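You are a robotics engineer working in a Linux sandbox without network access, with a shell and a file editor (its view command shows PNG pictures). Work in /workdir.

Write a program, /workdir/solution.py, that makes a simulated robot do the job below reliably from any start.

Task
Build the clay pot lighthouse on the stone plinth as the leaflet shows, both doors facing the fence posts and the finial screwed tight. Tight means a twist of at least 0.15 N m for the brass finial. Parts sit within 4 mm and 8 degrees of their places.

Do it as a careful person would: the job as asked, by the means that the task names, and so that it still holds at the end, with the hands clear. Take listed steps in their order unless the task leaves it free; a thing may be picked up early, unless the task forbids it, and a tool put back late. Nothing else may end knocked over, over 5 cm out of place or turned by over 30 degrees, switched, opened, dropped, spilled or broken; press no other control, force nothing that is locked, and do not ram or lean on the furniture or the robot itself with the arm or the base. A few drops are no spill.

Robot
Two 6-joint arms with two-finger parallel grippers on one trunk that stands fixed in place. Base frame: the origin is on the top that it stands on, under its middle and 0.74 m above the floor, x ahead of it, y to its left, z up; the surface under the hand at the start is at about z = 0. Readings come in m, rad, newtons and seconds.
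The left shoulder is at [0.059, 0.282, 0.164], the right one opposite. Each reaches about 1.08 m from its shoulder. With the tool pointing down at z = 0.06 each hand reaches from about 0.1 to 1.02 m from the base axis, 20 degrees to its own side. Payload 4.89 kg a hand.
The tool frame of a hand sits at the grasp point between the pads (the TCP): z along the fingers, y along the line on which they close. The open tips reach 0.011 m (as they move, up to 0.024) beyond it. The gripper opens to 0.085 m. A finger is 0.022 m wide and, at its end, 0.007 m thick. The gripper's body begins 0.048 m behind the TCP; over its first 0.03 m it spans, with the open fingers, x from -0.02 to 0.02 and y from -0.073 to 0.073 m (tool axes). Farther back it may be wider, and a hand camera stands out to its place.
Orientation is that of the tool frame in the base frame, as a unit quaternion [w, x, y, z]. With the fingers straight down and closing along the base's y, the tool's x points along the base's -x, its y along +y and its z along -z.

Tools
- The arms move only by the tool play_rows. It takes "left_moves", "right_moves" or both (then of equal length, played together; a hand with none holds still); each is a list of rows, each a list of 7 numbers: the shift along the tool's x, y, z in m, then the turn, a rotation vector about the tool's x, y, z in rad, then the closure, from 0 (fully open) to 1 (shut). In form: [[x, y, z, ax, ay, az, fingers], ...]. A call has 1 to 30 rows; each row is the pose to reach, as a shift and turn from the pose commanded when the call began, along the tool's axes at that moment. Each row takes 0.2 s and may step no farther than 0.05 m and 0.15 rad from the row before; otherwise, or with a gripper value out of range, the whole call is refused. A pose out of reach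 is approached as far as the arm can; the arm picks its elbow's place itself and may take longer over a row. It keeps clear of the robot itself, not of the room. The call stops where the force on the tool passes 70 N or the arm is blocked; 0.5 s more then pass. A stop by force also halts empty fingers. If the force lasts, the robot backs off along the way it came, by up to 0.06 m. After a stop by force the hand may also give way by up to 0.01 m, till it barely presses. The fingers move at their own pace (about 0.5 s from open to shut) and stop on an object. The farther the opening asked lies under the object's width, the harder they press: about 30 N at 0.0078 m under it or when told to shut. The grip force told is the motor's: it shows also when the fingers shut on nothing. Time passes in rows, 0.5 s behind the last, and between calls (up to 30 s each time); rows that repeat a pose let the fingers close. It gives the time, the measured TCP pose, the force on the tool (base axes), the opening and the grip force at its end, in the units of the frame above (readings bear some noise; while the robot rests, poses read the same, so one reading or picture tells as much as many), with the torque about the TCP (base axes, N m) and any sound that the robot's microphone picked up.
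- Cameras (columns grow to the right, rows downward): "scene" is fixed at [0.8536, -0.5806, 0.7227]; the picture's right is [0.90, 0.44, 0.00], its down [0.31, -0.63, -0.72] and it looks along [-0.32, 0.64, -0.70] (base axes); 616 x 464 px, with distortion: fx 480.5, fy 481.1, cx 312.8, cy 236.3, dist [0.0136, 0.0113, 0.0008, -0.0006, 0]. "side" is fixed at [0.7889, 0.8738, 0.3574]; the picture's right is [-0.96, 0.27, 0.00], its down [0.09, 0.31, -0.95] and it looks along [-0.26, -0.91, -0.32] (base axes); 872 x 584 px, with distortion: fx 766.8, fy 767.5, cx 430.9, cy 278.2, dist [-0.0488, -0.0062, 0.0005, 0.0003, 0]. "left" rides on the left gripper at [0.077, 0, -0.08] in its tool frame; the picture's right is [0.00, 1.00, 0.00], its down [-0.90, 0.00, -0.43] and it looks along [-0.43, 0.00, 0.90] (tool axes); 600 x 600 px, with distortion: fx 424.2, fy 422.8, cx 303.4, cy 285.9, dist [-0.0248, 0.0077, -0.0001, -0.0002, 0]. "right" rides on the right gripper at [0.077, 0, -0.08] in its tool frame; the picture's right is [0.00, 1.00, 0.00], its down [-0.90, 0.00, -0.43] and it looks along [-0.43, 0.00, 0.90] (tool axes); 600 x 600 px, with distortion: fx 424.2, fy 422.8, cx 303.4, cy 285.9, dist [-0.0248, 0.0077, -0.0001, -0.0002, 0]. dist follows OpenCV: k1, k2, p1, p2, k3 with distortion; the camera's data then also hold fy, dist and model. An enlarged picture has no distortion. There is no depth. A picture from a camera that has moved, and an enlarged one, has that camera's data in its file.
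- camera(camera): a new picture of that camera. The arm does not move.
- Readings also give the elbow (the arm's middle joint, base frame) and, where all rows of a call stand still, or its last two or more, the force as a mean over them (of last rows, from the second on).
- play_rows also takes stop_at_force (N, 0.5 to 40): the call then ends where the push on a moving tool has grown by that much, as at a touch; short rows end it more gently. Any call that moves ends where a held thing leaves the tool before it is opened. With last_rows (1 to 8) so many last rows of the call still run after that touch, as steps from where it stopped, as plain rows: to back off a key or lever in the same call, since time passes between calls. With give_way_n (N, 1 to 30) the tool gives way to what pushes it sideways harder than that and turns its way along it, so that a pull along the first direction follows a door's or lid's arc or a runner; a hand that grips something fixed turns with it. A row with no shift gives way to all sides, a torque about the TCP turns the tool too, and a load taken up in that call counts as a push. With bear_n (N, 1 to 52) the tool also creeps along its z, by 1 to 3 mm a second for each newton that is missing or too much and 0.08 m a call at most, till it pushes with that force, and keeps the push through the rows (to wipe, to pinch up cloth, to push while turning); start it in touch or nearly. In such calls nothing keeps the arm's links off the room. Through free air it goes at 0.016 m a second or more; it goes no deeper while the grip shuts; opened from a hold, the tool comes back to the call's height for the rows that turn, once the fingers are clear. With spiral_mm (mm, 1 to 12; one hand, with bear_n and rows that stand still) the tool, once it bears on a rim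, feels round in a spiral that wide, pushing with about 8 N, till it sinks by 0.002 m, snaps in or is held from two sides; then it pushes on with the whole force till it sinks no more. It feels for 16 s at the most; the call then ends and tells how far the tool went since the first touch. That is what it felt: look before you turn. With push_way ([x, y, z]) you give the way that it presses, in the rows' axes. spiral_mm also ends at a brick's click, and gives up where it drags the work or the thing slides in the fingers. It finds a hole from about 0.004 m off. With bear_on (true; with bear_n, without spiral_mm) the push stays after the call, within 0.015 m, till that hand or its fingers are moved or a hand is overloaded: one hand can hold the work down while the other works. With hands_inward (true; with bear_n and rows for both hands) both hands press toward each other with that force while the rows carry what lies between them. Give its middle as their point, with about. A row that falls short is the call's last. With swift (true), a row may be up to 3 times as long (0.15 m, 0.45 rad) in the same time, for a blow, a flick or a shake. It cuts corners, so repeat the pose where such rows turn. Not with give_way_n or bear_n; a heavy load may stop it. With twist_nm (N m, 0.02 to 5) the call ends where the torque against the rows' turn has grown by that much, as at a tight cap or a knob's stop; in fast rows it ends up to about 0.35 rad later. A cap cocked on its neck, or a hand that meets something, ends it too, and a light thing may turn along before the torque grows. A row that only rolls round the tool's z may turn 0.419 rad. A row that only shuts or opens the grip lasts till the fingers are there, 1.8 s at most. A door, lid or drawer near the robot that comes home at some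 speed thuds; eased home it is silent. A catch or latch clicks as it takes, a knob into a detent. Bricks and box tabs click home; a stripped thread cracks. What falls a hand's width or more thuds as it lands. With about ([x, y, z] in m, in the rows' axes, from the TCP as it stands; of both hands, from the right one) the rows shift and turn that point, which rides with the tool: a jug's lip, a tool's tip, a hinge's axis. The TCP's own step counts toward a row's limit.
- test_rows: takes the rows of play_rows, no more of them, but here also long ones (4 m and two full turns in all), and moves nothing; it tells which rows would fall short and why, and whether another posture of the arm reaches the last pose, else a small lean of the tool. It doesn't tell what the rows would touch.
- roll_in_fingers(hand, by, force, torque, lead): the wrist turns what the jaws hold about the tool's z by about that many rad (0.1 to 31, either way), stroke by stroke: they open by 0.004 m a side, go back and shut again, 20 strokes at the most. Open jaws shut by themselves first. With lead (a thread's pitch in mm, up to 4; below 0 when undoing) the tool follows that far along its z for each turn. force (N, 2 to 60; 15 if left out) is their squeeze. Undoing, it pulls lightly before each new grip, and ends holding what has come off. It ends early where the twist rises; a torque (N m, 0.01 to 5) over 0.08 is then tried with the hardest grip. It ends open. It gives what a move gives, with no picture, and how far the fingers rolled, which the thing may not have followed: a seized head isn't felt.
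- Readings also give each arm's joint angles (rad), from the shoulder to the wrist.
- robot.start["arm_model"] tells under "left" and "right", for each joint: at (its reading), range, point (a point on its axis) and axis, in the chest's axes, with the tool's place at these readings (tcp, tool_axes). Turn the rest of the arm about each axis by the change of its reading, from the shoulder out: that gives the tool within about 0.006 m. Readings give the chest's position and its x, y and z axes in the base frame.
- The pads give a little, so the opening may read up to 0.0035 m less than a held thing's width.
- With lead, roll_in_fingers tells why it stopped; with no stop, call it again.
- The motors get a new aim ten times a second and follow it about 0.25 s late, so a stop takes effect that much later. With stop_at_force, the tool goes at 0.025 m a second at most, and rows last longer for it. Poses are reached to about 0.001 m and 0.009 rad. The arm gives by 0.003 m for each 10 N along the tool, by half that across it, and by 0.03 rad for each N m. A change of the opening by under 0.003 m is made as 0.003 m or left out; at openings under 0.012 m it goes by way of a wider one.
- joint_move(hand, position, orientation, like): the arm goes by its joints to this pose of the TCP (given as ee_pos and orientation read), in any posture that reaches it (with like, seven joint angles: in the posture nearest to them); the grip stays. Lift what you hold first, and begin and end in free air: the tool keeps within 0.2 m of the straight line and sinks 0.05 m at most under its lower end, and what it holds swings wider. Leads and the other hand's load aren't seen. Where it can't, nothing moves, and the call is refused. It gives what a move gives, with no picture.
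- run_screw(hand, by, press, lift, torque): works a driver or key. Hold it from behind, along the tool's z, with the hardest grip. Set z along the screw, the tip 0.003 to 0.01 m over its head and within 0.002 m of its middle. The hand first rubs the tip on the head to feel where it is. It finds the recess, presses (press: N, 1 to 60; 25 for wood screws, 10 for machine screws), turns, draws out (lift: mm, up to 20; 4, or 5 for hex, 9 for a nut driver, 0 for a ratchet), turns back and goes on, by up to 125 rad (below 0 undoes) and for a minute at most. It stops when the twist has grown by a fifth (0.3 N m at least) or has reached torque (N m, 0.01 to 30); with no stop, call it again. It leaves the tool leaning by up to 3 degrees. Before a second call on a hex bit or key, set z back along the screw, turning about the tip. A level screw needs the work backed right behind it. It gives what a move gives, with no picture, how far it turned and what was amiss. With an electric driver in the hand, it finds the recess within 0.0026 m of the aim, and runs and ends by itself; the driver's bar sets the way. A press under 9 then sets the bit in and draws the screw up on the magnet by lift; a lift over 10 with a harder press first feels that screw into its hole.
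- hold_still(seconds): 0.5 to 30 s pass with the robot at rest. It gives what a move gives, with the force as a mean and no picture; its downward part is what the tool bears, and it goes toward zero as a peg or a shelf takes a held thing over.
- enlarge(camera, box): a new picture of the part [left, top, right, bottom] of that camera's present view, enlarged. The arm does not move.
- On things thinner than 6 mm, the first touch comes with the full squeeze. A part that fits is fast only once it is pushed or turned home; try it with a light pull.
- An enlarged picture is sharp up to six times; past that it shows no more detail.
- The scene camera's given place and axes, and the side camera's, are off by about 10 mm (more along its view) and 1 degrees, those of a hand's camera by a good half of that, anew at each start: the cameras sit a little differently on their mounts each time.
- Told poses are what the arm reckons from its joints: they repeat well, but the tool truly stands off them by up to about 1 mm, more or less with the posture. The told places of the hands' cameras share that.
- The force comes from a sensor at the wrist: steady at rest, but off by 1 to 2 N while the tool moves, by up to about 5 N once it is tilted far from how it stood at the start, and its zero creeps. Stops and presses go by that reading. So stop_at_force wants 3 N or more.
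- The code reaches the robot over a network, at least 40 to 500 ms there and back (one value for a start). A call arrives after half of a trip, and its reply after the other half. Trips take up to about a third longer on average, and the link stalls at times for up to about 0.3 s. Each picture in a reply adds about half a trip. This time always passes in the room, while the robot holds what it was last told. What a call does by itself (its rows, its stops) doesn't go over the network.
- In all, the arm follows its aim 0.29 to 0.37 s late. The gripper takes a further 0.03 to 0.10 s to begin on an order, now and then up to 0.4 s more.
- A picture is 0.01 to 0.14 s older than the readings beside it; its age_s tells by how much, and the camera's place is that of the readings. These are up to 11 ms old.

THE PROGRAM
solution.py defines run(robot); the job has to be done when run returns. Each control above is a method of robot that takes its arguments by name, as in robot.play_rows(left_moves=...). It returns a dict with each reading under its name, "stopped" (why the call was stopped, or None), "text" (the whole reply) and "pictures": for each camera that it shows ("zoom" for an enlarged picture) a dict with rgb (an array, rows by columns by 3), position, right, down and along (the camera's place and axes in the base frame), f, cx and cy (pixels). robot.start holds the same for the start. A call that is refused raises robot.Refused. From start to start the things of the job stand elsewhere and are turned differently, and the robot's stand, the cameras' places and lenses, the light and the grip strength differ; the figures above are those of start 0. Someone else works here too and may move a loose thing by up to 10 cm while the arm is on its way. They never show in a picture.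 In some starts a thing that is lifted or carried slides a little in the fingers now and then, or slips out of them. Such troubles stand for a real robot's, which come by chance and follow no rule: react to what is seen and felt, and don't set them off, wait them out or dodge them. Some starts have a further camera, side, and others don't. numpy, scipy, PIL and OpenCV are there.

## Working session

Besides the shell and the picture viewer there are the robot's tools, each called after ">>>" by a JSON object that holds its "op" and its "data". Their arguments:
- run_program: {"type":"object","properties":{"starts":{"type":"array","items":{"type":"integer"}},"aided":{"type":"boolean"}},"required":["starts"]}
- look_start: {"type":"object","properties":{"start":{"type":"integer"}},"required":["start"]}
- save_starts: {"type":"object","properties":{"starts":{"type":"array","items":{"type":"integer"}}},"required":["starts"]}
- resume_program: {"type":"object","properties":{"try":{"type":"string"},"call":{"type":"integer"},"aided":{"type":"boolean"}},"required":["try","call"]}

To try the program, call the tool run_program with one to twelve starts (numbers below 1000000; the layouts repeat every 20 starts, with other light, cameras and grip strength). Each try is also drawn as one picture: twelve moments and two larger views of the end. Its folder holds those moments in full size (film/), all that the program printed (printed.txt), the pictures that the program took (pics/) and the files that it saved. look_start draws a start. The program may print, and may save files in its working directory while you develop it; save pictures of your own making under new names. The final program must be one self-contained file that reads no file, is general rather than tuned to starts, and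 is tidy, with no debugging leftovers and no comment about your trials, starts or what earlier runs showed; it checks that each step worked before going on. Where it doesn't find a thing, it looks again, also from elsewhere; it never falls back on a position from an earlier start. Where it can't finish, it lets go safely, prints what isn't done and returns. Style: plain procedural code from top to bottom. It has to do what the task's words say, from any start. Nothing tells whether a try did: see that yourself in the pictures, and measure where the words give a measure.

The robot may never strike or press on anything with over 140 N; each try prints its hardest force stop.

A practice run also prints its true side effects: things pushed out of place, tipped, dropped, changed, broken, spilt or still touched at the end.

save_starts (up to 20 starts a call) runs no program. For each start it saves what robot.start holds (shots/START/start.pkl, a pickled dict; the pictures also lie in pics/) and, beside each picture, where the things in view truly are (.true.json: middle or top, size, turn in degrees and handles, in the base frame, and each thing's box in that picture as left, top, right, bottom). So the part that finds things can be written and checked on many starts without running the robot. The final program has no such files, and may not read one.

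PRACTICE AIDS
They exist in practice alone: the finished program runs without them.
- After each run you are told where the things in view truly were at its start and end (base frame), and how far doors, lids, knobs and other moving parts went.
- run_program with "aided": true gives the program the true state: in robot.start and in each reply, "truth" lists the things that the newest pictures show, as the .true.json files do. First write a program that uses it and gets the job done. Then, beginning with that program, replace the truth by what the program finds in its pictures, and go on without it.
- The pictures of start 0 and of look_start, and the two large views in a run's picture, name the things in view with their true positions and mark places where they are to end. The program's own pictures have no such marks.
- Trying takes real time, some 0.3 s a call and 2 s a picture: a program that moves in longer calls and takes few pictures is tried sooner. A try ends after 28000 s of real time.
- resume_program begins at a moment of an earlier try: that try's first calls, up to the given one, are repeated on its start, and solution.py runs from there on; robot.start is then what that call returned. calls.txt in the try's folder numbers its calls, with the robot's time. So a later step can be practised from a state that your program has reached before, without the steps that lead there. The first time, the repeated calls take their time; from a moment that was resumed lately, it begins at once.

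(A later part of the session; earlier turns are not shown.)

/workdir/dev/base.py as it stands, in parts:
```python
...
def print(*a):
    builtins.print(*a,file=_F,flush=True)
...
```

>>> {"op": "run_program", "data": {"starts": [107,119,104,108,100,103,110,111,113,115,118,106]}}

```text
start 107: the program ran to its end; ended at 1102 s after 527 calls; force stops 0; side effects: none; picture: runs/029_start107/film.png
truly, at the start (base frame, m): stone plinth middle [0.462, 0.087, 0.112], turned 98.0 degrees; white tower pot middle [0.381, -0.208, 0.042], turned -73.0 degrees; cane spacer middle [0.449, -0.303, 0.018], turned 130.0 degrees; red tower pot middle [0.654, -0.092, 0.033], turned -86.0 degrees; cane spacer middle [0.602, -0.169, 0.027], turned 119.0 degrees; small tower pot middle [0.591, -0.273, 0.031], turned -38.0 degrees; gallery saucer middle [0.635, 0.038, 0.007], turned 35.0 degrees; lantern bead middle [0.48, 0.355, 0.022], turned 90.0 degrees; lantern roof middle [0.614, 0.366, 0.017], turned 82.0 degrees; cottage pot middle [0.387, -0.066, 0.03], turned 93.0 degrees; cottage roof middle [0.697, 0.294, 0.012], turned 121.0 degrees; fence post middle [0.349, 0.358, 0.022], turned -124.0 degrees; fence post middle [0.566, 0.499, 0.022], turned -6.0 degrees; fence post middle [0.589, 0.472, 0.007], turned 178.0 degrees; fence post middle [0.549, 0.574, 0.022], turned -31.0 degrees; brass finial middle [0.48, 0.415, 0.021], turned 90.0 degrees
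truly, at the end (base frame, m): stone plinth middle [0.462, 0.087, 0.112], turned 98.0 degrees; white tower pot middle [0.431, 0.123, 0.055], turned 97.0 degrees; cane spacer middle [0.432, 0.123, 0.147], turned 138.0 degrees; red tower pot middle [0.431, 0.124, 0.101], turned -63.0 degrees; cane spacer middle [0.433, 0.124, 0.106], turned 126.0 degrees; small tower pot middle [0.431, 0.123, 0.144], turned -31.0 degrees; gallery saucer middle [0.432, 0.124, 0.176], turned 27.0 degrees; lantern bead middle [0.432, 0.123, 0.187], turned 96.0 degrees; lantern roof middle [0.432, 0.123, 0.208], turned 88.0 degrees; cottage pot middle [0.442, 0.029, 0.043], turned 98.0 degrees; cottage roof middle [0.441, 0.029, 0.076], turned 144.0 degrees; fence post middle [0.525, 0.02, 0.032], turned -116.0 degrees; fence post middle [0.519, 0.07, 0.032], turned 121.0 degrees; fence post middle [0.512, 0.12, 0.032], turned -101.0 degrees; fence post middle [0.506, 0.169, 0.032], turned 36.0 degrees; brass finial middle [0.432, 0.124, 0.228], turned 174.0 degrees
The finial took a twist of 0.25 N m.
The lighthouse is built.

start 119: the program ran to its end; ended at 962 s after 516 calls; force stops 0; side effects: none; picture: runs/029_start119/film.png
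truly, at the start (base frame, m): stone plinth middle [0.457, 0.058, 0.112], turned 82.0 degrees; white tower pot middle [0.445, -0.121, 0.042], turned -38.0 degrees; cane spacer middle [0.535, -0.31, 0.018], turned 17.0 degrees; red tower pot middle [0.613, 0.016, 0.028], turned -49.0 degrees; cane spacer middle [0.67, -0.259, 0.018], turned 80.0 degrees; small tower pot middle [0.678, -0.176, 0.026], turned 99.0 degrees; gallery saucer middle [0.399, 0.334, 0.016], turned 11.0 degrees; lantern bead middle [0.499, 0.291, 0.022], turned 90.0 degrees; lantern roof middle [0.598, 0.309, 0.017], turned 38.0 degrees; cottage pot middle [0.385, -0.234, 0.03], turned -61.0 degrees; cottage roof middle [0.633, 0.174, 0.018], turned 22.0 degrees; fence post middle [0.268, 0.35, 0.022], turned 25.0 degrees; fence post middle [0.677, 0.237, 0.007], turned -90.0 degrees; fence post middle [0.567, 0.44, 0.022], turned -129.0 degrees; fence post middle [0.682, 0.32, 0.022], turned 133.0 degrees; brass finial middle [0.499, 0.351, 0.021], turned 90.0 degrees
truly, at the end (base frame, m): stone plinth middle [0.457, 0.059, 0.112], turned 83.0 degrees; white tower pot middle [0.437, 0.102, 0.055], turned 82.0 degrees; cane spacer middle [0.438, 0.102, 0.106], turned 20.0 degrees; red tower pot middle [0.438, 0.103, 0.101], turned -27.0 degrees; cane spacer middle [0.438, 0.101, 0.147], turned 102.0 degrees; small tower pot middle [0.437, 0.102, 0.144], turned 121.0 degrees; gallery saucer middle [0.438, 0.101, 0.176], turned 19.0 degrees; lantern bead middle [0.437, 0.102, 0.187], turned 97.0 degrees; lantern roof middle [0.437, 0.102, 0.208], turned 45.0 degrees; cottage pot middle [0.423, 0.008, 0.043], turned 81.0 degrees; cottage roof middle [0.422, 0.008, 0.076], turned -15.0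 degrees; fence post middle [0.513, 0.077, 0.032], turned 18.0 degrees; fence post middle [0.521, 0.127, 0.032], turned 102.0 degrees; fence post middle [0.507, 0.027, 0.032], turned -137.0 degrees; fence post middle [0.5, -0.023, 0.032], turned 171.0 degrees; brass finial middle [0.437, 0.102, 0.228], turned -171.0 degrees
The finial took a twist of 0.25 N m.
The lighthouse is built.

start 104: the program ran to its end; ended at 880 s after 479 calls; force stops 0; side effects: none; picture: runs/029_start104/film.png
truly, at the start (base frame, m): stone plinth middle [0.47, -0.017, 0.112], turned 91.0 degrees; white tower pot middle [0.446, -0.426, 0.033], turned 178.0 degrees; cane spacer middle [0.382, -0.156, 0.027], turned 52.0 degrees; red tower pot middle [0.564, -0.327, 0.037], turned 44.0 degrees; cane spacer middle [0.396, -0.301, 0.027], turned -22.0 degrees; small tower pot middle [0.648, -0.135, 0.03], turned -33.0 degrees; gallery saucer middle [0.64, 0.426, 0.007], turned 56.0 degrees; lantern bead middle [0.48, 0.255, 0.022], turned 90.0 degrees; lantern roof middle [0.453, 0.178, 0.017], turned -61.0 degrees; cottage pot middle [0.663, -0.338, 0.021], turned 99.0 degrees; cottage roof middle [0.429, 0.454, 0.012], turned -69.0 degrees; fence post middle [0.37, 0.204, 0.031], turned 53.0 degrees; fence post middle [0.511, 0.39, 0.022], turned 174.0 degrees; fence post middle [0.661, 0.149, 0.007], turned 90.0 degrees; fence post middle [0.668, 0.258, 0.022], turned 139.0 degrees; brass finial middle [0.48, 0.315, 0.021], turned 90.0 degrees
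truly, at the end (base frame, m): stone plinth middle [0.469, -0.016, 0.112], turned 91.0 degrees; white tower pot middle [0.444, 0.024, 0.055], turned 94.0 degrees; cane spacer middle [0.443, 0.023, 0.106], turned 53.0 degrees; red tower pot middle [0.443, 0.023, 0.101], turned 90.0 degrees; cane spacer middle [0.444, 0.023, 0.147], turned -21.0 degrees; small tower pot middle [0.443, 0.024, 0.144], turned -6.0 degrees; gallery saucer middle [0.444, 0.023, 0.176], turned 56.0 degrees; lantern bead middle [0.443, 0.023, 0.187], turned 75.0 degrees; lantern roof middle [0.443, 0.023, 0.208], turned -61.0 degrees; cottage pot middle [0.442, -0.072, 0.043], turned 91.0 degrees; cottage roof middle [0.442, -0.071, 0.076], turned -82.0 degrees; fence post middle [0.522, 0.01, 0.032], turned 55.0 degrees; fence post middle [0.524, -0.04, 0.032], turned 176.0 degrees; fence post middle [0.521, 0.06, 0.032], turned 28.0 degrees; fence post middle [0.525, -0.09, 0.032], turned 141.0 degrees; brass finial middle [0.443, 0.023, 0.228], turned -178.0 degrees
The finial took a twist of 0.25 N m.
The lighthouse is built.

start 108: the program ran to its end; ended at 1086 s after 530 calls; force stops 0; side effects: none; picture: runs/029_start108/film.png
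truly, at the start (base frame, m): stone plinth middle [0.473, 0.061, 0.112], turned 75.0 degrees; white tower pot middle [0.338, -0.305, 0.038], turned 35.0 degrees; cane spacer middle [0.665, -0.011, 0.018], turned -103.0 degrees; red tower pot middle [0.655, 0.125, 0.028], turned -177.0 degrees; cane spacer middle [0.676, -0.053, 0.018], turned 137.0 degrees; small tower pot middle [0.534, -0.13, 0.035], turned -69.0 degrees; gallery saucer middle [0.406, 0.279, 0.016], turned 39.0 degrees; lantern bead middle [0.48, 0.305, 0.022], turned 90.0 degrees; lantern roof middle [0.466, 0.428, 0.008], turned -96.0 degrees; cottage pot middle [0.654, -0.215, 0.025], turned -42.0 degrees; cottage roof middle [0.558, 0.293, 0.021], turned -153.0 degrees; fence post middle [0.302, 0.413, 0.022], turned -125.0 degrees; fence post middle [0.591, 0.373, 0.031], turned 157.0 degrees; fence post middle [0.39, 0.425, 0.007], turned 174.0 degrees; fence post middle [0.294, 0.348, 0.022], turned -170.0 degrees; brass finial middle [0.48, 0.365, 0.021], turned 90.0 degrees
truly, at the end (base frame, m): stone plinth middle [0.472, 0.062, 0.112], turned 75.0 degrees; white tower pot middle [0.457, 0.108, 0.055], turned 73.0 degrees; cane spacer middle [0.459, 0.108, 0.147], turned -102.0 degrees; red tower pot middle [0.458, 0.107, 0.101], turned -162.0 degrees; cane spacer middle [0.459, 0.107, 0.106], turned 166.0 degrees; small tower pot middle [0.458, 0.108, 0.144], turned -70.0 degrees; gallery saucer middle [0.458, 0.107, 0.176], turned 39.0 degrees; lantern bead middle [0.458, 0.107, 0.187], turned 75.0 degrees; lantern roof middle [0.459, 0.107, 0.208], turned -97.0 degrees; cottage pot middle [0.431, 0.016, 0.043], turned 74.0 degrees; cottage roof middle [0.431, 0.016, 0.076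], turned -153.0 degrees; fence post middle [0.531, 0.073, 0.032], turned -80.0 degrees; fence post middle [0.505, -0.025, 0.032], turned 157.0 degrees; fence post middle [0.543, 0.121, 0.032], turned 64.0 degrees; fence post middle [0.519, 0.024, 0.032], turned -154.0 degrees; brass finial middle [0.458, 0.107, 0.228], turned -174.0 degrees
Trouble: the white pot isn't where it was
The finial took a twist of 0.25 N m.
The lighthouse is built.

start 100: the program ran to its end; ended at 983 s after 552 calls; force stops 0; side effects: none; picture: runs/029_start100/film.png
truly, at the start (base frame, m): stone plinth middle [0.466, 0.029, 0.112], turned 91.0 degrees; white tower pot middle [0.292, -0.249, 0.033], turned -128.0 degrees; cane spacer middle [0.568, -0.346, 0.018], turned -46.0 degrees; red tower pot middle [0.502, -0.145, 0.037], turned 91.0 degrees; cane spacer middle [0.367, -0.107, 0.027], turned -79.0 degrees; small tower pot middle [0.612, -0.227, 0.035], turned 69.0 degrees; gallery saucer middle [0.632, 0.082, 0.007], turned -144.0 degrees; lantern bead middle [0.472, 0.303, 0.022], turned 91.0 degrees; lantern roof middle [0.533, 0.423, 0.008], turned 57.0 degrees; cottage pot middle [0.495, -0.28, 0.03], turned 72.0 degrees; cottage roof middle [0.61, 0.421, 0.017], turned 177.0 degrees; fence post middle [0.382, 0.371, 0.031], turned 17.0 degrees; fence post middle [0.615, 0.167, 0.022], turned 57.0 degrees; fence post middle [0.673, 0.286, 0.022], turned -18.0 degrees; fence post middle [0.658, 0.187, 0.022], turned -132.0 degrees; brass finial middle [0.471, 0.363, 0.021], turned 91.0 degrees
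truly, at the end (base frame, m): stone plinth middle [0.465, 0.029, 0.112], turned 91.0 degrees; white tower pot middle [0.438, 0.068, 0.055], turned 90.0 degrees; cane spacer middle [0.439, 0.069, 0.106], turned -45.0 degrees; red tower pot middle [0.439, 0.069, 0.101], turned 61.0 degrees; cane spacer middle [0.44, 0.069, 0.147], turned -79.0 degrees; small tower pot middle [0.439, 0.07, 0.144], turned 72.0 degrees; gallery saucer middle [0.439, 0.07, 0.176], turned -145.0 degrees; lantern bead middle [0.439, 0.069, 0.187], turned 91.0 degrees; lantern roof middle [0.44, 0.069, 0.208], turned 57.0 degrees; cottage pot middle [0.438, -0.026, 0.043], turned 91.0 degrees; cottage roof middle [0.439, -0.026, 0.076], turned -89.0 degrees; fence post middle [0.52, 0.005, 0.032], turned 18.0 degrees; fence post middle [0.518, 0.105, 0.032], turned -77.0 degrees; fence post middle [0.518, 0.055, 0.032], turned -122.0 degrees; fence post middle [0.521, -0.045, 0.032], turned -131.0 degrees; brass finial middle [0.44, 0.069, 0.228], turned -171.0 degrees
The finial took a twist of 0.25 N m.
Trouble: the cottage pot slipped out of the fingers
Trouble: the post slipped out of the fingers
The lighthouse is built.

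start 103: the program ran to its end; ended at 905 s after 508 calls; force stops 0; side effects: none; picture: runs/029_start103/film.png
truly, at the start (base frame, m): stone plinth middle [0.442, 0.011, 0.112], turned 95.0 degrees; white tower pot middle [0.407, -0.366, 0.04], turned 55.0 degrees; cane spacer middle [0.64, -0.023, 0.018], turned 80.0 degrees; red tower pot middle [0.585, -0.232, 0.037], turned -125.0 degrees; cane spacer middle [0.632, -0.082, 0.018], turned 39.0 degrees; small tower pot middle [0.663, -0.367, 0.03], turned 14.0 degrees; gallery saucer middle [0.318, 0.313, 0.007], turned -57.0 degrees; lantern bead middle [0.499, 0.25, 0.022], turned 91.0 degrees; lantern roof middle [0.589, 0.467, 0.008], turned 129.0 degrees; cottage pot middle [0.573, -0.349, 0.03], turned -76.0 degrees; cottage roof middle [0.643, 0.036, 0.012], turned 70.0 degrees; fence post middle [0.613, 0.118, 0.022], turned 158.0 degrees; fence post middle [0.532, 0.286, 0.031], turned -83.0 degrees; fence post middle [0.632, 0.202, 0.031], turned -15.0 degrees; fence post middle [0.596, 0.382, 0.022], turned -76.0 degrees; brass finial middle [0.498, 0.31, 0.021], turned 91.0 degrees
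truly, at the end (base frame, m): stone plinth middle [0.441, 0.011, 0.112], turned 95.0 degrees; white tower pot middle [0.412, 0.049, 0.055], turned 94.0 degrees; cane spacer middle [0.413, 0.048, 0.147], turned 83.0 degrees; red tower pot middle [0.413, 0.048, 0.101], turned -121.0 degrees; cane spacer middle [0.413, 0.049, 0.106], turned 58.0 degrees; small tower pot middle [0.413, 0.048, 0.144], turned 41.0 degrees; gallery saucer middle [0.412, 0.05, 0.176], turned -53.0 degrees; lantern bead middle [0.412, 0.048, 0.187], turned 95.0 degrees; lantern roof middle [0.413, 0.049, 0.208], turned 134.0 degrees; cottage pot middle [0.417, -0.046, 0.043], turned 94.0 degrees; cottage roof middle [0.418, -0.045, 0.076], turned 73.0 degrees; fence post middle [0.502, -0.059, 0.032], turned 163.0 degrees; fence post middle [0.493, 0.041, 0.032], turned -93.0 degrees; fence post middle [0.497, -0.01, 0.032], turned -10.0 degrees; fence post middle [0.488, 0.09, 0.032], turned -71.0 degrees; brass finial middle [0.413, 0.049, 0.228], turned -163.0 degrees
The finial took a twist of 0.25 N m.
Trouble: the cottage roof isn't where it was
The lighthouse is built.

start 110: the program ran to its end; ended at 831 s after 480 calls; force stops 0; side effects: none; picture: runs/029_start110/film.png
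truly, at the start (base frame, m): stone plinth middle [0.404, 0.084, 0.112], turned 97.0 degrees; white tower pot middle [0.357, -0.244, 0.042], turned -144.0 degrees; cane spacer middle [0.576, -0.023, 0.018], turned -80.0 degrees; red tower pot middle [0.565, 0.135, 0.028], turned -41.0 degrees; cane spacer middle [0.624, 0.01, 0.018], turned 116.0 degrees; small tower pot middle [0.477, -0.143, 0.035], turned -50.0 degrees; gallery saucer middle [0.502, 0.375, 0.016], turned 168.0 degrees; lantern bead middle [0.441, 0.34, 0.022], turned 85.0 degrees; lantern roof middle [0.277, 0.395, 0.008], turned -88.0 degrees; cottage pot middle [0.566, -0.327, 0.021], turned 122.0 degrees; cottage roof middle [0.57, 0.238, 0.021], turned 46.0 degrees; fence post middle [0.565, 0.473, 0.022], turned 75.0 degrees; fence post middle [0.629, 0.36, 0.022], turned 154.0 degrees; fence post middle [0.566, 0.328, 0.031], turned 105.0 degrees; fence post middle [0.481, 0.494, 0.022], turned -22.0 degrees; brass finial middle [0.447, 0.4, 0.021], turned 85.0 degrees
truly, at the end (base frame, m): stone plinth middle [0.403, 0.084, 0.112], turned 97.0 degrees; white tower pot middle [0.373, 0.121, 0.055], turned 96.0 degrees; cane spacer middle [0.375, 0.121, 0.106], turned -73.0 degrees; red tower pot middle [0.374, 0.121, 0.101], turned -35.0 degrees; cane spacer middle [0.374, 0.12, 0.147], turned 112.0 degrees; small tower pot middle [0.374, 0.121, 0.144], turned -44.0 degrees; gallery saucer middle [0.374, 0.12, 0.176], turned 174.0 degrees; lantern bead middle [0.374, 0.12, 0.187], turned 91.0 degrees; lantern roof middle [0.374, 0.12, 0.208], turned -97.0 degrees; cottage pot middle [0.383, 0.026, 0.043], turned 96.0 degrees; cottage roof middle [0.382, 0.027, 0.076], turned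 53.0 degrees; fence post middle [0.454, 0.115, 0.032], turned 141.0 degrees; fence post middle [0.46, 0.065, 0.032], turned 146.0 degrees; fence post middle [0.466, 0.016, 0.032], turned 127.0 degrees; fence post middle [0.448, 0.165, 0.032], turned 15.0 degrees; brass finial middle [0.374, 0.121, 0.228], turned -173.0 degrees
Trouble: the spacer isn't where it was
The finial took a twist of 0.25 N m.
The lighthouse is built.

start 111: the program ran to its end; ended at 922 s after 483 calls; force stops 0; side effects: none; picture: runs/029_start111/film.png
truly, at the start (base frame, m): stone plinth middle [0.46, 0.0, 0.112], turned 90.0 degrees; white tower pot middle [0.611, -0.159, 0.042], turned -161.0 degrees; cane spacer middle [0.566, -0.399, 0.018], turned -45.0 degrees; red tower pot middle [0.391, -0.429, 0.028], turned 162.0 degrees; cane spacer middle [0.59, -0.24, 0.027], turned 162.0 degrees; small tower pot middle [0.306, -0.312, 0.026], turned 117.0 degrees; gallery saucer middle [0.416, 0.155, 0.016], turned 155.0 degrees; lantern bead middle [0.48, 0.255, 0.022], turned 90.0 degrees; lantern roof middle [0.567, 0.186, 0.017], turned 115.0 degrees; cottage pot middle [0.644, -0.401, 0.021], turned -51.0 degrees; cottage roof middle [0.548, 0.283, 0.021], turned -58.0 degrees; fence post middle [0.417, 0.445, 0.022], turned 68.0 degrees; fence post middle [0.529, 0.369, 0.022], turned -28.0 degrees; fence post middle [0.62, 0.278, 0.031], turned 67.0 degrees; fence post middle [0.593, 0.422, 0.022], turned 169.0 degrees; brass finial middle [0.48, 0.315, 0.021], turned 90.0 degrees
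truly, at the end (base frame, m): stone plinth middle [0.459, 0.001, 0.112], turned 90.0 degrees; white tower pot middle [0.434, 0.041, 0.055], turned 90.0 degrees; cane spacer middle [0.434, 0.04, 0.147], turned -46.0 degrees; red tower pot middle [0.434, 0.041, 0.101], turned 161.0 degrees; cane spacer middle [0.435, 0.041, 0.106], turned 163.0 degrees; small tower pot middle [0.434, 0.041, 0.144], turned 116.0 degrees; gallery saucer middle [0.435, 0.041, 0.176], turned 154.0 degrees; lantern bead middle [0.434, 0.04, 0.187], turned 89.0 degrees; lantern roof middle [0.435, 0.041, 0.208], turned 114.0 degrees; cottage pot middle [0.431, -0.054, 0.043], turned 91.0 degrees; cottage roof middle [0.432, -0.054, 0.076], turned -57.0 degrees; fence post middle [0.513, 0.076, 0.032], turned 144.0 degrees; fence post middle [0.513, -0.024, 0.032], turned -28.0 degrees; fence post middle [0.514, -0.074, 0.032], turned 67.0 degrees; fence post middle [0.514, 0.026, 0.032], turned 154.0 degrees; brass finial middle [0.434, 0.041, 0.228], turned -178.0 degrees
The finial took a twist of 0.25 N m.
The lighthouse is built.

start 113: the program ran to its end; ended at 781 s after 449 calls; force stops 0; side effects: none; picture: runs/029_start113/film.png
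truly, at the start (base frame, m): stone plinth middle [0.444, 0.055, 0.112], turned 96.0 degrees; white tower pot middle [0.291, -0.268, 0.033], turned 81.0 degrees; cane spacer middle [0.625, -0.126, 0.027], turned -121.0 degrees; red tower pot middle [0.572, -0.392, 0.028], turned 76.0 degrees; cane spacer middle [0.676, -0.169, 0.018], turned -119.0 degrees; small tower pot middle [0.475, -0.389, 0.026], turned 128.0 degrees; gallery saucer middle [0.651, 0.193, 0.013], turned -49.0 degrees; lantern bead middle [0.484, 0.294, 0.022], turned 88.0 degrees; lantern roof middle [0.543, 0.329, 0.017], turned -28.0 degrees; cottage pot middle [0.501, -0.144, 0.03], turned 57.0 degrees; cottage roof middle [0.641, 0.018, 0.012], turned -155.0 degrees; fence post middle [0.675, 0.328, 0.022], turned 15.0 degrees; fence post middle [0.633, 0.466, 0.022], turned -77.0 degrees; fence post middle [0.407, 0.447, 0.022], turned -116.0 degrees; fence post middle [0.438, 0.249, 0.031], turned 107.0 degrees; brass finial middle [0.487, 0.354, 0.021], turned 88.0 degrees
truly, at the end (base frame, m): stone plinth middle [0.444, 0.056, 0.112], turned 96.0 degrees; white tower pot middle [0.415, 0.093, 0.055], turned 96.0 degrees; cane spacer middle [0.415, 0.093, 0.147], turned -100.0 degrees; red tower pot middle [0.415, 0.093, 0.101], turned 82.0 degrees; cane spacer middle [0.415, 0.093, 0.106], turned -98.0 degrees; small tower pot middle [0.414, 0.093, 0.144], turned 120.0 degrees; gallery saucer middle [0.415, 0.093, 0.176], turned -54.0 degrees; lantern bead middle [0.415, 0.093, 0.187], turned 79.0 degrees; lantern roof middle [0.414, 0.094, 0.208], turned -23.0 degrees; cottage pot middle [0.421, -0.001, 0.043], turned 95.0 degrees; cottage roof middle [0.421, -0.002, 0.076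], turned -148.0 degrees; fence post middle [0.5, 0.036, 0.032], turned 21.0 degrees; fence post middle [0.49, 0.136, 0.032], turned 125.0 degrees; fence post middle [0.495, 0.086, 0.032], turned -50.0 degrees; fence post middle [0.505, -0.013, 0.032], turned 97.0 degrees; brass finial middle [0.415, 0.093, 0.228], turned -171.0 degrees
The finial took a twist of 0.25 N m.
The lighthouse is built.

start 115: the program ran to its end; ended at 815 s after 471 calls; force stops 0; side effects: none; picture: runs/029_start115/film.png
truly, at the start (base frame, m): stone plinth middle [0.454, 0.097, 0.112], turned 89.0 degrees; white tower pot middle [0.4, -0.31, 0.033], turned 149.0 degrees; cane spacer middle [0.63, -0.015, 0.018], turned 80.0 degrees; red tower pot middle [0.432, -0.057, 0.037], turned -6.0 degrees; cane spacer middle [0.494, -0.191, 0.027], turned -180.0 degrees; small tower pot middle [0.622, -0.259, 0.031], turned 8.0 degrees; gallery saucer middle [0.699, 0.204, 0.007], turned 18.0 degrees; lantern bead middle [0.481, 0.359, 0.022], turned 93.0 degrees; lantern roof middle [0.56, 0.525, 0.008], turned -97.0 degrees; cottage pot middle [0.639, 0.073, 0.021], turned 12.0 degrees; cottage roof middle [0.477, 0.56, 0.012], turned -14.0 degrees; fence post middle [0.632, 0.277, 0.031], turned 93.0 degrees; fence post middle [0.517, 0.29, 0.031], turned 33.0 degrees; fence post middle [0.458, 0.307, 0.031], turned 154.0 degrees; fence post middle [0.676, 0.39, 0.022], turned 133.0 degrees; brass finial middle [0.478, 0.419, 0.021], turned 93.0 degrees
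truly, at the end (base frame, m): stone plinth middle [0.454, 0.098, 0.112], turned 90.0 degrees; white tower pot middle [0.429, 0.137, 0.055], turned 89.0 degrees; cane spacer middle [0.429, 0.137, 0.106], turned 94.0 degrees; red tower pot middle [0.429, 0.138, 0.101], turned -7.0 degrees; cane spacer middle [0.429, 0.138, 0.147], turned 179.0 degrees; small tower pot middle [0.429, 0.138, 0.144], turned 15.0 degrees; gallery saucer middle [0.429, 0.137, 0.176], turned 17.0 degrees; lantern bead middle [0.428, 0.137, 0.187], turned 76.0 degrees; lantern roof middle [0.429, 0.138, 0.208], turned -93.0 degrees; cottage pot middle [0.426, 0.043, 0.043], turned 90.0 degrees; cottage roof middle [0.426, 0.043, 0.076], turned -28.0 degrees; fence post middle [0.508, 0.123, 0.032], turned 33.0 degrees; fence post middle [0.507, 0.022, 0.032], turned 33.0 degrees; fence post middle [0.508, 0.072, 0.032], turned 154.0 degrees; fence post middle [0.509, 0.173, 0.032], turned -32.0 degrees; brass finial middle [0.429, 0.138, 0.228], turned -172.0 degrees
Trouble: the lantern roof isn't where it was
The finial took a twist of 0.25 N m.
The lighthouse is built.

start 118: the program ran to its end; ended at 854 s after 481 calls; force stops 0; side effects: none; picture: runs/029_start118/film.png
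truly, at the start (base frame, m): stone plinth middle [0.463, 0.104, 0.112], turned 93.0 degrees; white tower pot middle [0.367, -0.178, 0.042], turned 116.0 degrees; cane spacer middle [0.619, 0.081, 0.018], turned 115.0 degrees; red tower pot middle [0.548, -0.324, 0.028], turned -48.0 degrees; cane spacer middle [0.456, -0.101, 0.027], turned 9.0 degrees; small tower pot middle [0.531, -0.102, 0.035], turned 103.0 degrees; gallery saucer middle [0.67, 0.262, 0.012], turned -126.0 degrees; lantern bead middle [0.497, 0.353, 0.022], turned 90.0 degrees; lantern roof middle [0.234, 0.381, 0.008], turned 119.0 degrees; cottage pot middle [0.569, -0.196, 0.03], turned -130.0 degrees; cottage roof middle [0.533, 0.565, 0.012], turned 150.0 degrees; fence post middle [0.536, 0.285, 0.031], turned 114.0 degrees; fence post middle [0.559, 0.325, 0.031], turned 54.0 degrees; fence post middle [0.417, 0.414, 0.031], turned -111.0 degrees; fence post middle [0.604, -0.012, 0.022], turned -55.0 degrees; brass finial middle [0.498, 0.413, 0.021], turned 90.0 degrees
truly, at the end (base frame, m): stone plinth middle [0.462, 0.105, 0.112], turned 93.0 degrees; white tower pot middle [0.435, 0.144, 0.055], turned 93.0 degrees; cane spacer middle [0.435, 0.143, 0.106], turned 133.0 degrees; red tower pot middle [0.436, 0.144, 0.101], turned -46.0 degrees; cane spacer middle [0.436, 0.144, 0.147], turned 12.0 degrees; small tower pot middle [0.436, 0.145, 0.144], turned 105.0 degrees; gallery saucer middle [0.436, 0.144, 0.176], turned -123.0 degrees; lantern bead middle [0.436, 0.144, 0.187], turned 92.0 degrees; lantern roof middle [0.435, 0.144, 0.208], turned 120.0 degrees; cottage pot middle [0.437, 0.048, 0.043], turned 95.0 degrees; cottage roof middle [0.437, 0.049, 0.076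], turned 138.0 degrees; fence post middle [0.515, 0.133, 0.032], turned 102.0 degrees; fence post middle [0.518, 0.083, 0.032], turned 43.0 degrees; fence post middle [0.513, 0.183, 0.032], turned -18.0 degrees; fence post middle [0.52, 0.033, 0.032], turned -52.0 degrees; brass finial middle [0.435, 0.144, 0.228], turned -172.0 degrees
The finial took a twist of 0.25 N m.
Trouble: the cottage pot isn't where it was
The lighthouse is built.

start 106: the program ran to its end; ended at 881 s after 522 calls; force stops 0; side effects: none; picture: runs/029_start106/film.png
truly, at the start (base frame, m): stone plinth middle [0.449, -0.017, 0.112], turned 83.0 degrees; white tower pot middle [0.365, -0.364, 0.038], turned -91.0 degrees; cane spacer middle [0.294, -0.307, 0.018], turned 63.0 degrees; red tower pot middle [0.553, -0.185, 0.037], turned -106.0 degrees; cane spacer middle [0.594, -0.378, 0.018], turned 161.0 degrees; small tower pot middle [0.614, -0.024, 0.026], turned -77.0 degrees; gallery saucer middle [0.503, 0.151, 0.016], turned 178.0 degrees; lantern bead middle [0.48, 0.255, 0.022], turned 90.0 degrees; lantern roof middle [0.502, 0.406, 0.008], turned 72.0 degrees; cottage pot middle [0.678, -0.288, 0.021], turned -15.0 degrees; cottage roof middle [0.639, 0.103, 0.012], turned -74.0 degrees; fence post middle [0.57, 0.373, 0.007], turned 178.0 degrees; fence post middle [0.376, 0.333, 0.031], turned -133.0 degrees; fence post middle [0.367, 0.292, 0.031], turned -9.0 degrees; fence post middle [0.666, 0.169, 0.022], turned 46.0 degrees; brass finial middle [0.48, 0.315, 0.021], turned 90.0 degrees
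truly, at the end (base frame, m): stone plinth middle [0.449, -0.017, 0.112], turned 83.0 degrees; white tower pot middle [0.429, 0.026, 0.055], turned 83.0 degrees; cane spacer middle [0.43, 0.026, 0.147], turned 55.0 degrees; red tower pot middle [0.43, 0.026, 0.101], turned -114.0 degrees; cane spacer middle [0.43, 0.026, 0.106], turned -173.0 degrees; small tower pot middle [0.43, 0.027, 0.144], turned -55.0 degrees; gallery saucer middle [0.429, 0.026, 0.176], turned 170.0 degrees; lantern bead middle [0.428, 0.027, 0.187], turned 96.0 degrees; lantern roof middle [0.428, 0.026, 0.208], turned 63.0 degrees; cottage pot middle [0.414, -0.067, 0.043], turned 82.0 degrees; cottage roof middle [0.414, -0.067, 0.076], turned -66.0 degrees; fence post middle [0.512, 0.051, 0.032], turned -94.0 degrees; fence post middle [0.506, 0.002, 0.032], turned -154.0 degrees; fence post middle [0.499, -0.048, 0.032], turned -17.0 degrees; fence post middle [0.493, -0.098, 0.032], turned 69.0 degrees; brass finial middle [0.429, 0.026, 0.228], turned 161.0 degrees
The finial took a twist of 0.25 N m.
Trouble: the cottage pot has shifted in the fingers
Trouble: the cottage pot has shifted in the fingers
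Trouble: the cottage pot isn't where it was
The lighthouse is built.
```

```bash
cd /workdir && ls runs/029_start107 && cat runs/029_start107/printed.txt | head -20 && cat /tmp/moved.py && ls runs/029_start107/film
```

```text
calls.txt
film
film.png
pics
printed.txt
solution.py
The finial took a twist of 0.25 N m.
The lighthouse is built.
import sys,glob,numpy as np,cv2
from PIL import Image
out=[]
runs=sorted(r for p in sys.argv[1:] for r in glob.glob('runs/'+p))
for r in runs:
    fs=sorted(f for f in glob.glob(r+'/film/*') if 'end' not in f)
    a,b=(np.array(Image.open(f).convert('RGB')).astype(int) for f in (fs[3],fs[-1]))
    d=np.clip(abs(a-b)*3,0,255).astype(np.uint8)[20:340,150:550]
    d=cv2.resize(d,(300,240),interpolation=cv2.INTER_AREA)
    cv2.putText(d,r[5:],(3,14),0,0.5,(0,255,0),1)
    out.append(d)
while len(out)%5: out.append(0*out[0])
Image.fromarray(np.vstack([np.hstack(out[i:i+5]) for i in range(0,len(out),5)])).save('/tmp/a.png')
00_0s.png
01_40s.png
02_77s.png
03_112s.png
04_165s.png
05_228s.png
06_326s.png
07_449s.png
08_679s.png
09_818s.png
10_956s.png
11_1102s.png
```

View /workdir/runs/029_start107/film.png

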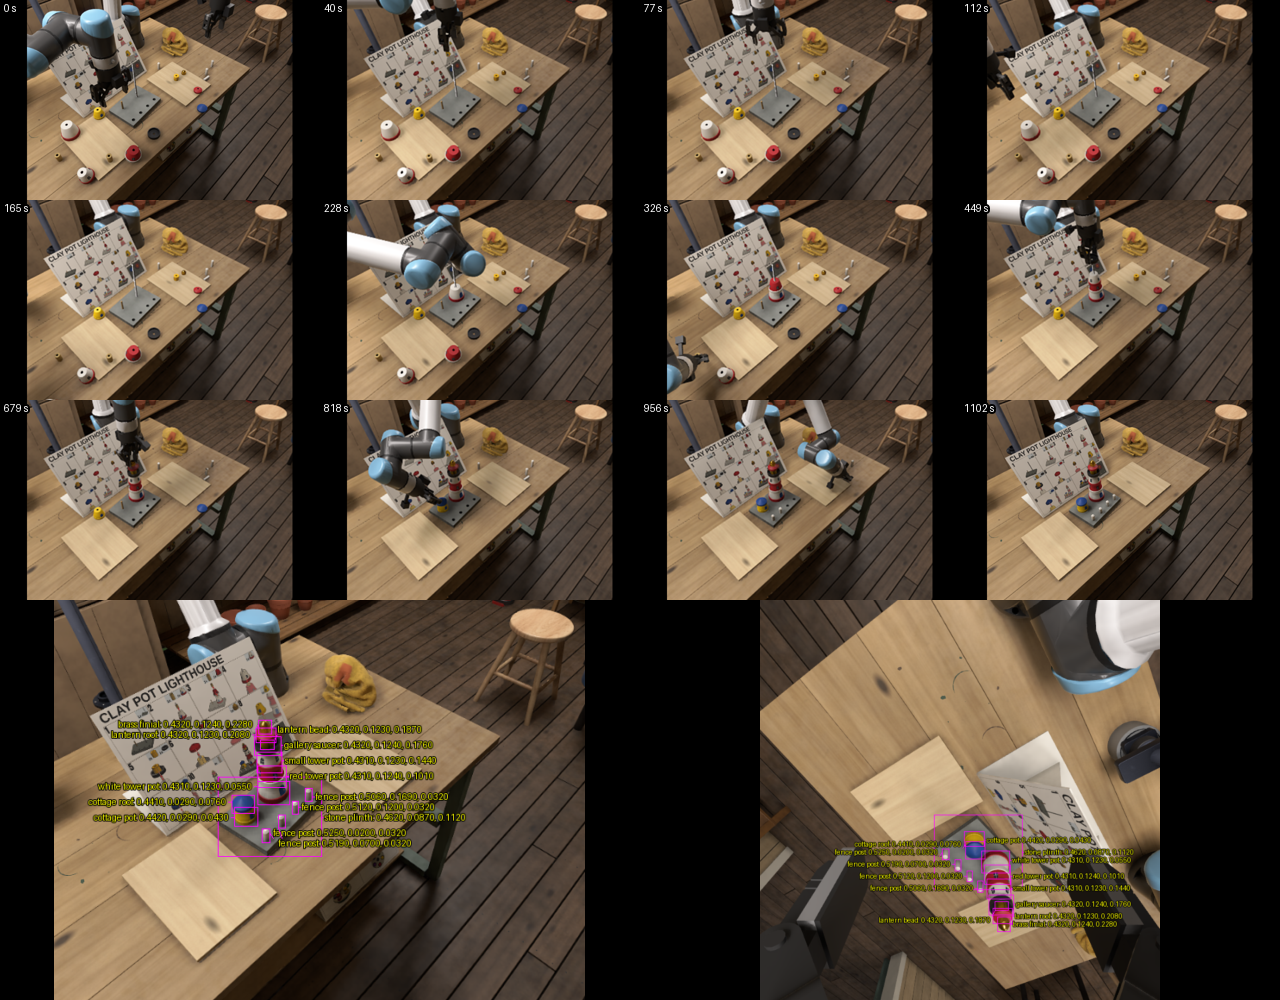

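```bash
cd /workdir && python3 /tmp/moved.py '029_*' && cp /tmp/a.png /tmp/moved029.png && python3 - <<'E'
import glob,numpy as np,cv2
from PIL import Image
out=[]
for r in sorted(glob.glob('runs/029_*')):
    f=sorted(glob.glob(r+'/film/*'))[-1]
    im=np.array(Image.open(f).convert('RGB'))
    print(r,f,im.shape)
    d=cv2.resize(im[90:340,170:420],(400,400),interpolation=cv2.INTER_CUBIC)
    cv2.putText(d,r[5:],(3,16),0,0.6,(0,255,0),2)
    out.append(d)
Image.fromarray(np.vstack([np.hstack(out[i:i+4]) for i in range(0,12,4)])).save('/tmp/ends029.png')
E
```

```text
runs/029_start100 runs/029_start100/film/11_983s.png (400, 640, 3)
runs/029_start103 runs/029_start103/film/11_905s.png (400, 640, 3)
runs/029_start104 runs/029_start104/film/11_880s.png (400, 640, 3)
runs/029_start106 runs/029_start106/film/11_881s.png (400, 640, 3)
runs/029_start107 runs/029_start107/film/11_1102s.png (400, 640, 3)
runs/029_start108 runs/029_start108/film/11_1086s.png (400, 640, 3)
runs/029_start110 runs/029_start110/film/11_831s.png (400, 640, 3)
runs/029_start111 runs/029_start111/film/11_922s.png (400, 640, 3)
runs/029_start113 runs/029_start113/film/11_781s.png (400, 640, 3)
runs/029_start115 runs/029_start115/film/11_815s.png (400, 640, 3)
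runs/029_start118 runs/029_start118/film/11_854s.png (400, 640, 3)
runs/029_start119 runs/029_start119/film/11_962s.png (400, 640, 3)
```

View /tmp/ends029.png

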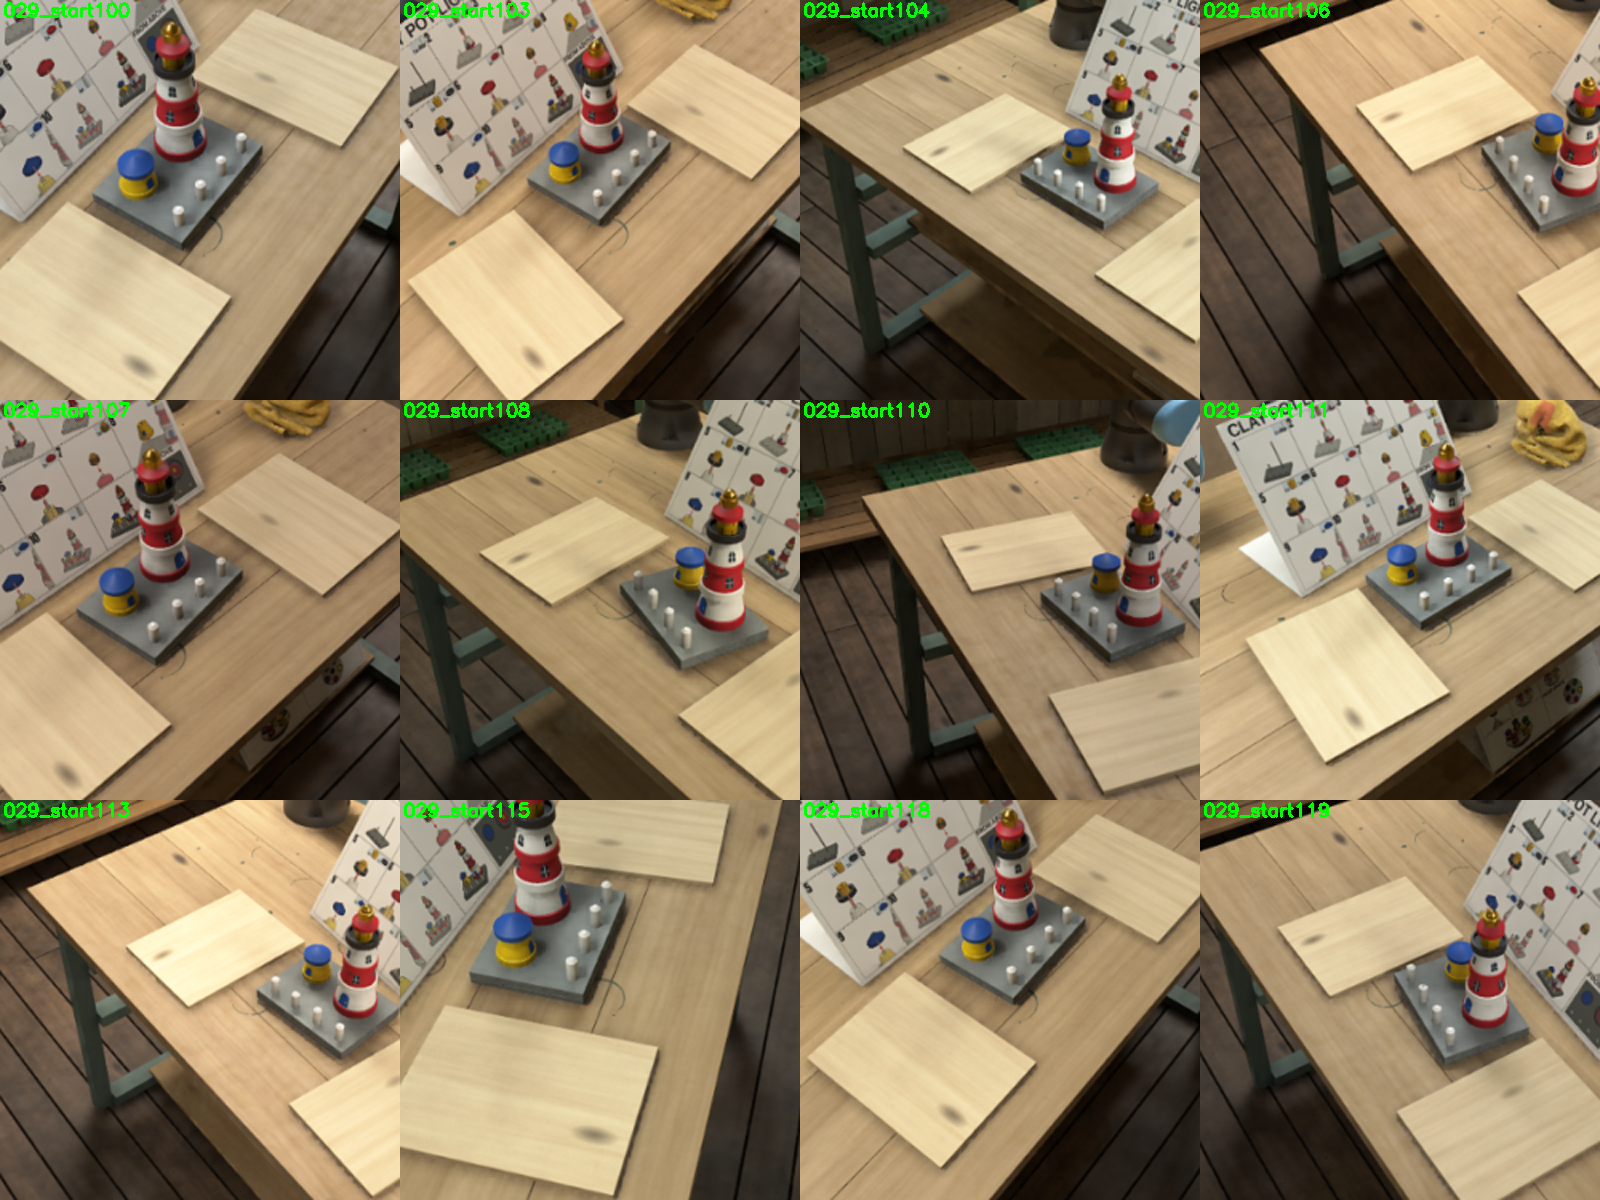

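View /tmp/moved029.png

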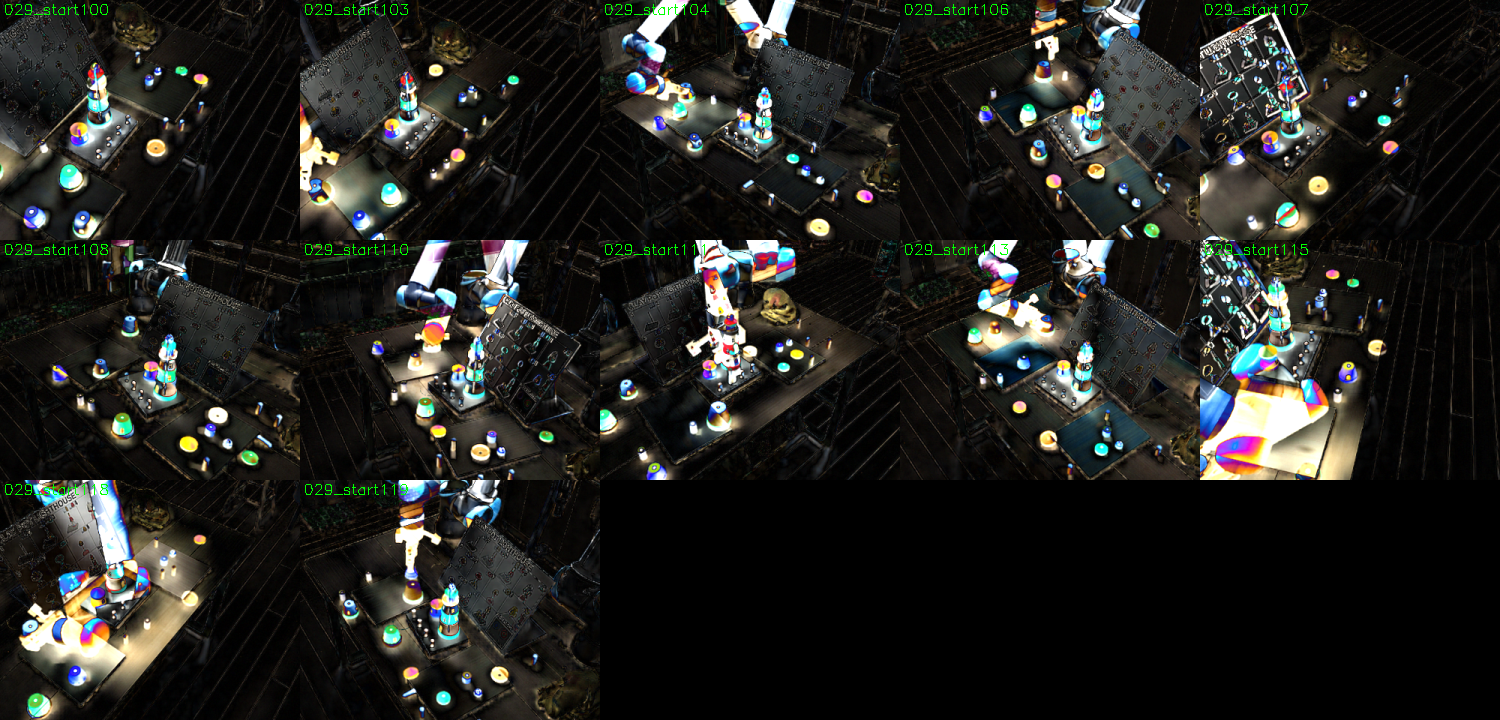

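```bash
cd /workdir && cp solution.py /tmp/final_029.py && cp dev/v.py /tmp/v_029.py && cp dev/m.py /tmp/m_029.py && python3 - <<'E'
import glob,numpy as np,cv2
from PIL import Image
out=[]
for s in (107,110,115):
    fs=sorted(glob.glob(f'runs/029_start{s}/film/*'))
    a,b=(np.array(Image.open(f).convert('RGB')) for f in (fs[4],fs[-1]))
    out.append(np.hstack([a,b]))
    ga,gb=(cv2.cvtColor(x,cv2.COLOR_RGB2GRAY) for x in (a,b))
    p=cv2.goodFeaturesToTrack(ga,400,0.02,5)
    q,st,err=cv2.calcOpticalFlowPyrLK(ga,gb,p,None,winSize=(21,21),maxLevel=2)
    d=(q-p)[:,0]; n=np.linalg.norm(d,axis=1)
    ok=(st[:,0]>0)&(err[:,0]<10)&(n>0.3)
    print(s,ok.sum(),np.percentile(n[ok],[10,50,90]).round(1))
Image.fromarray(np.vstack(out)).save('/tmp/a.png')
E
```

```text
107 39 [0.3 0.8 5.8]
110 121 [0.4 0.8 1.5]
115 38 [0.3 0.6 8.5]
```

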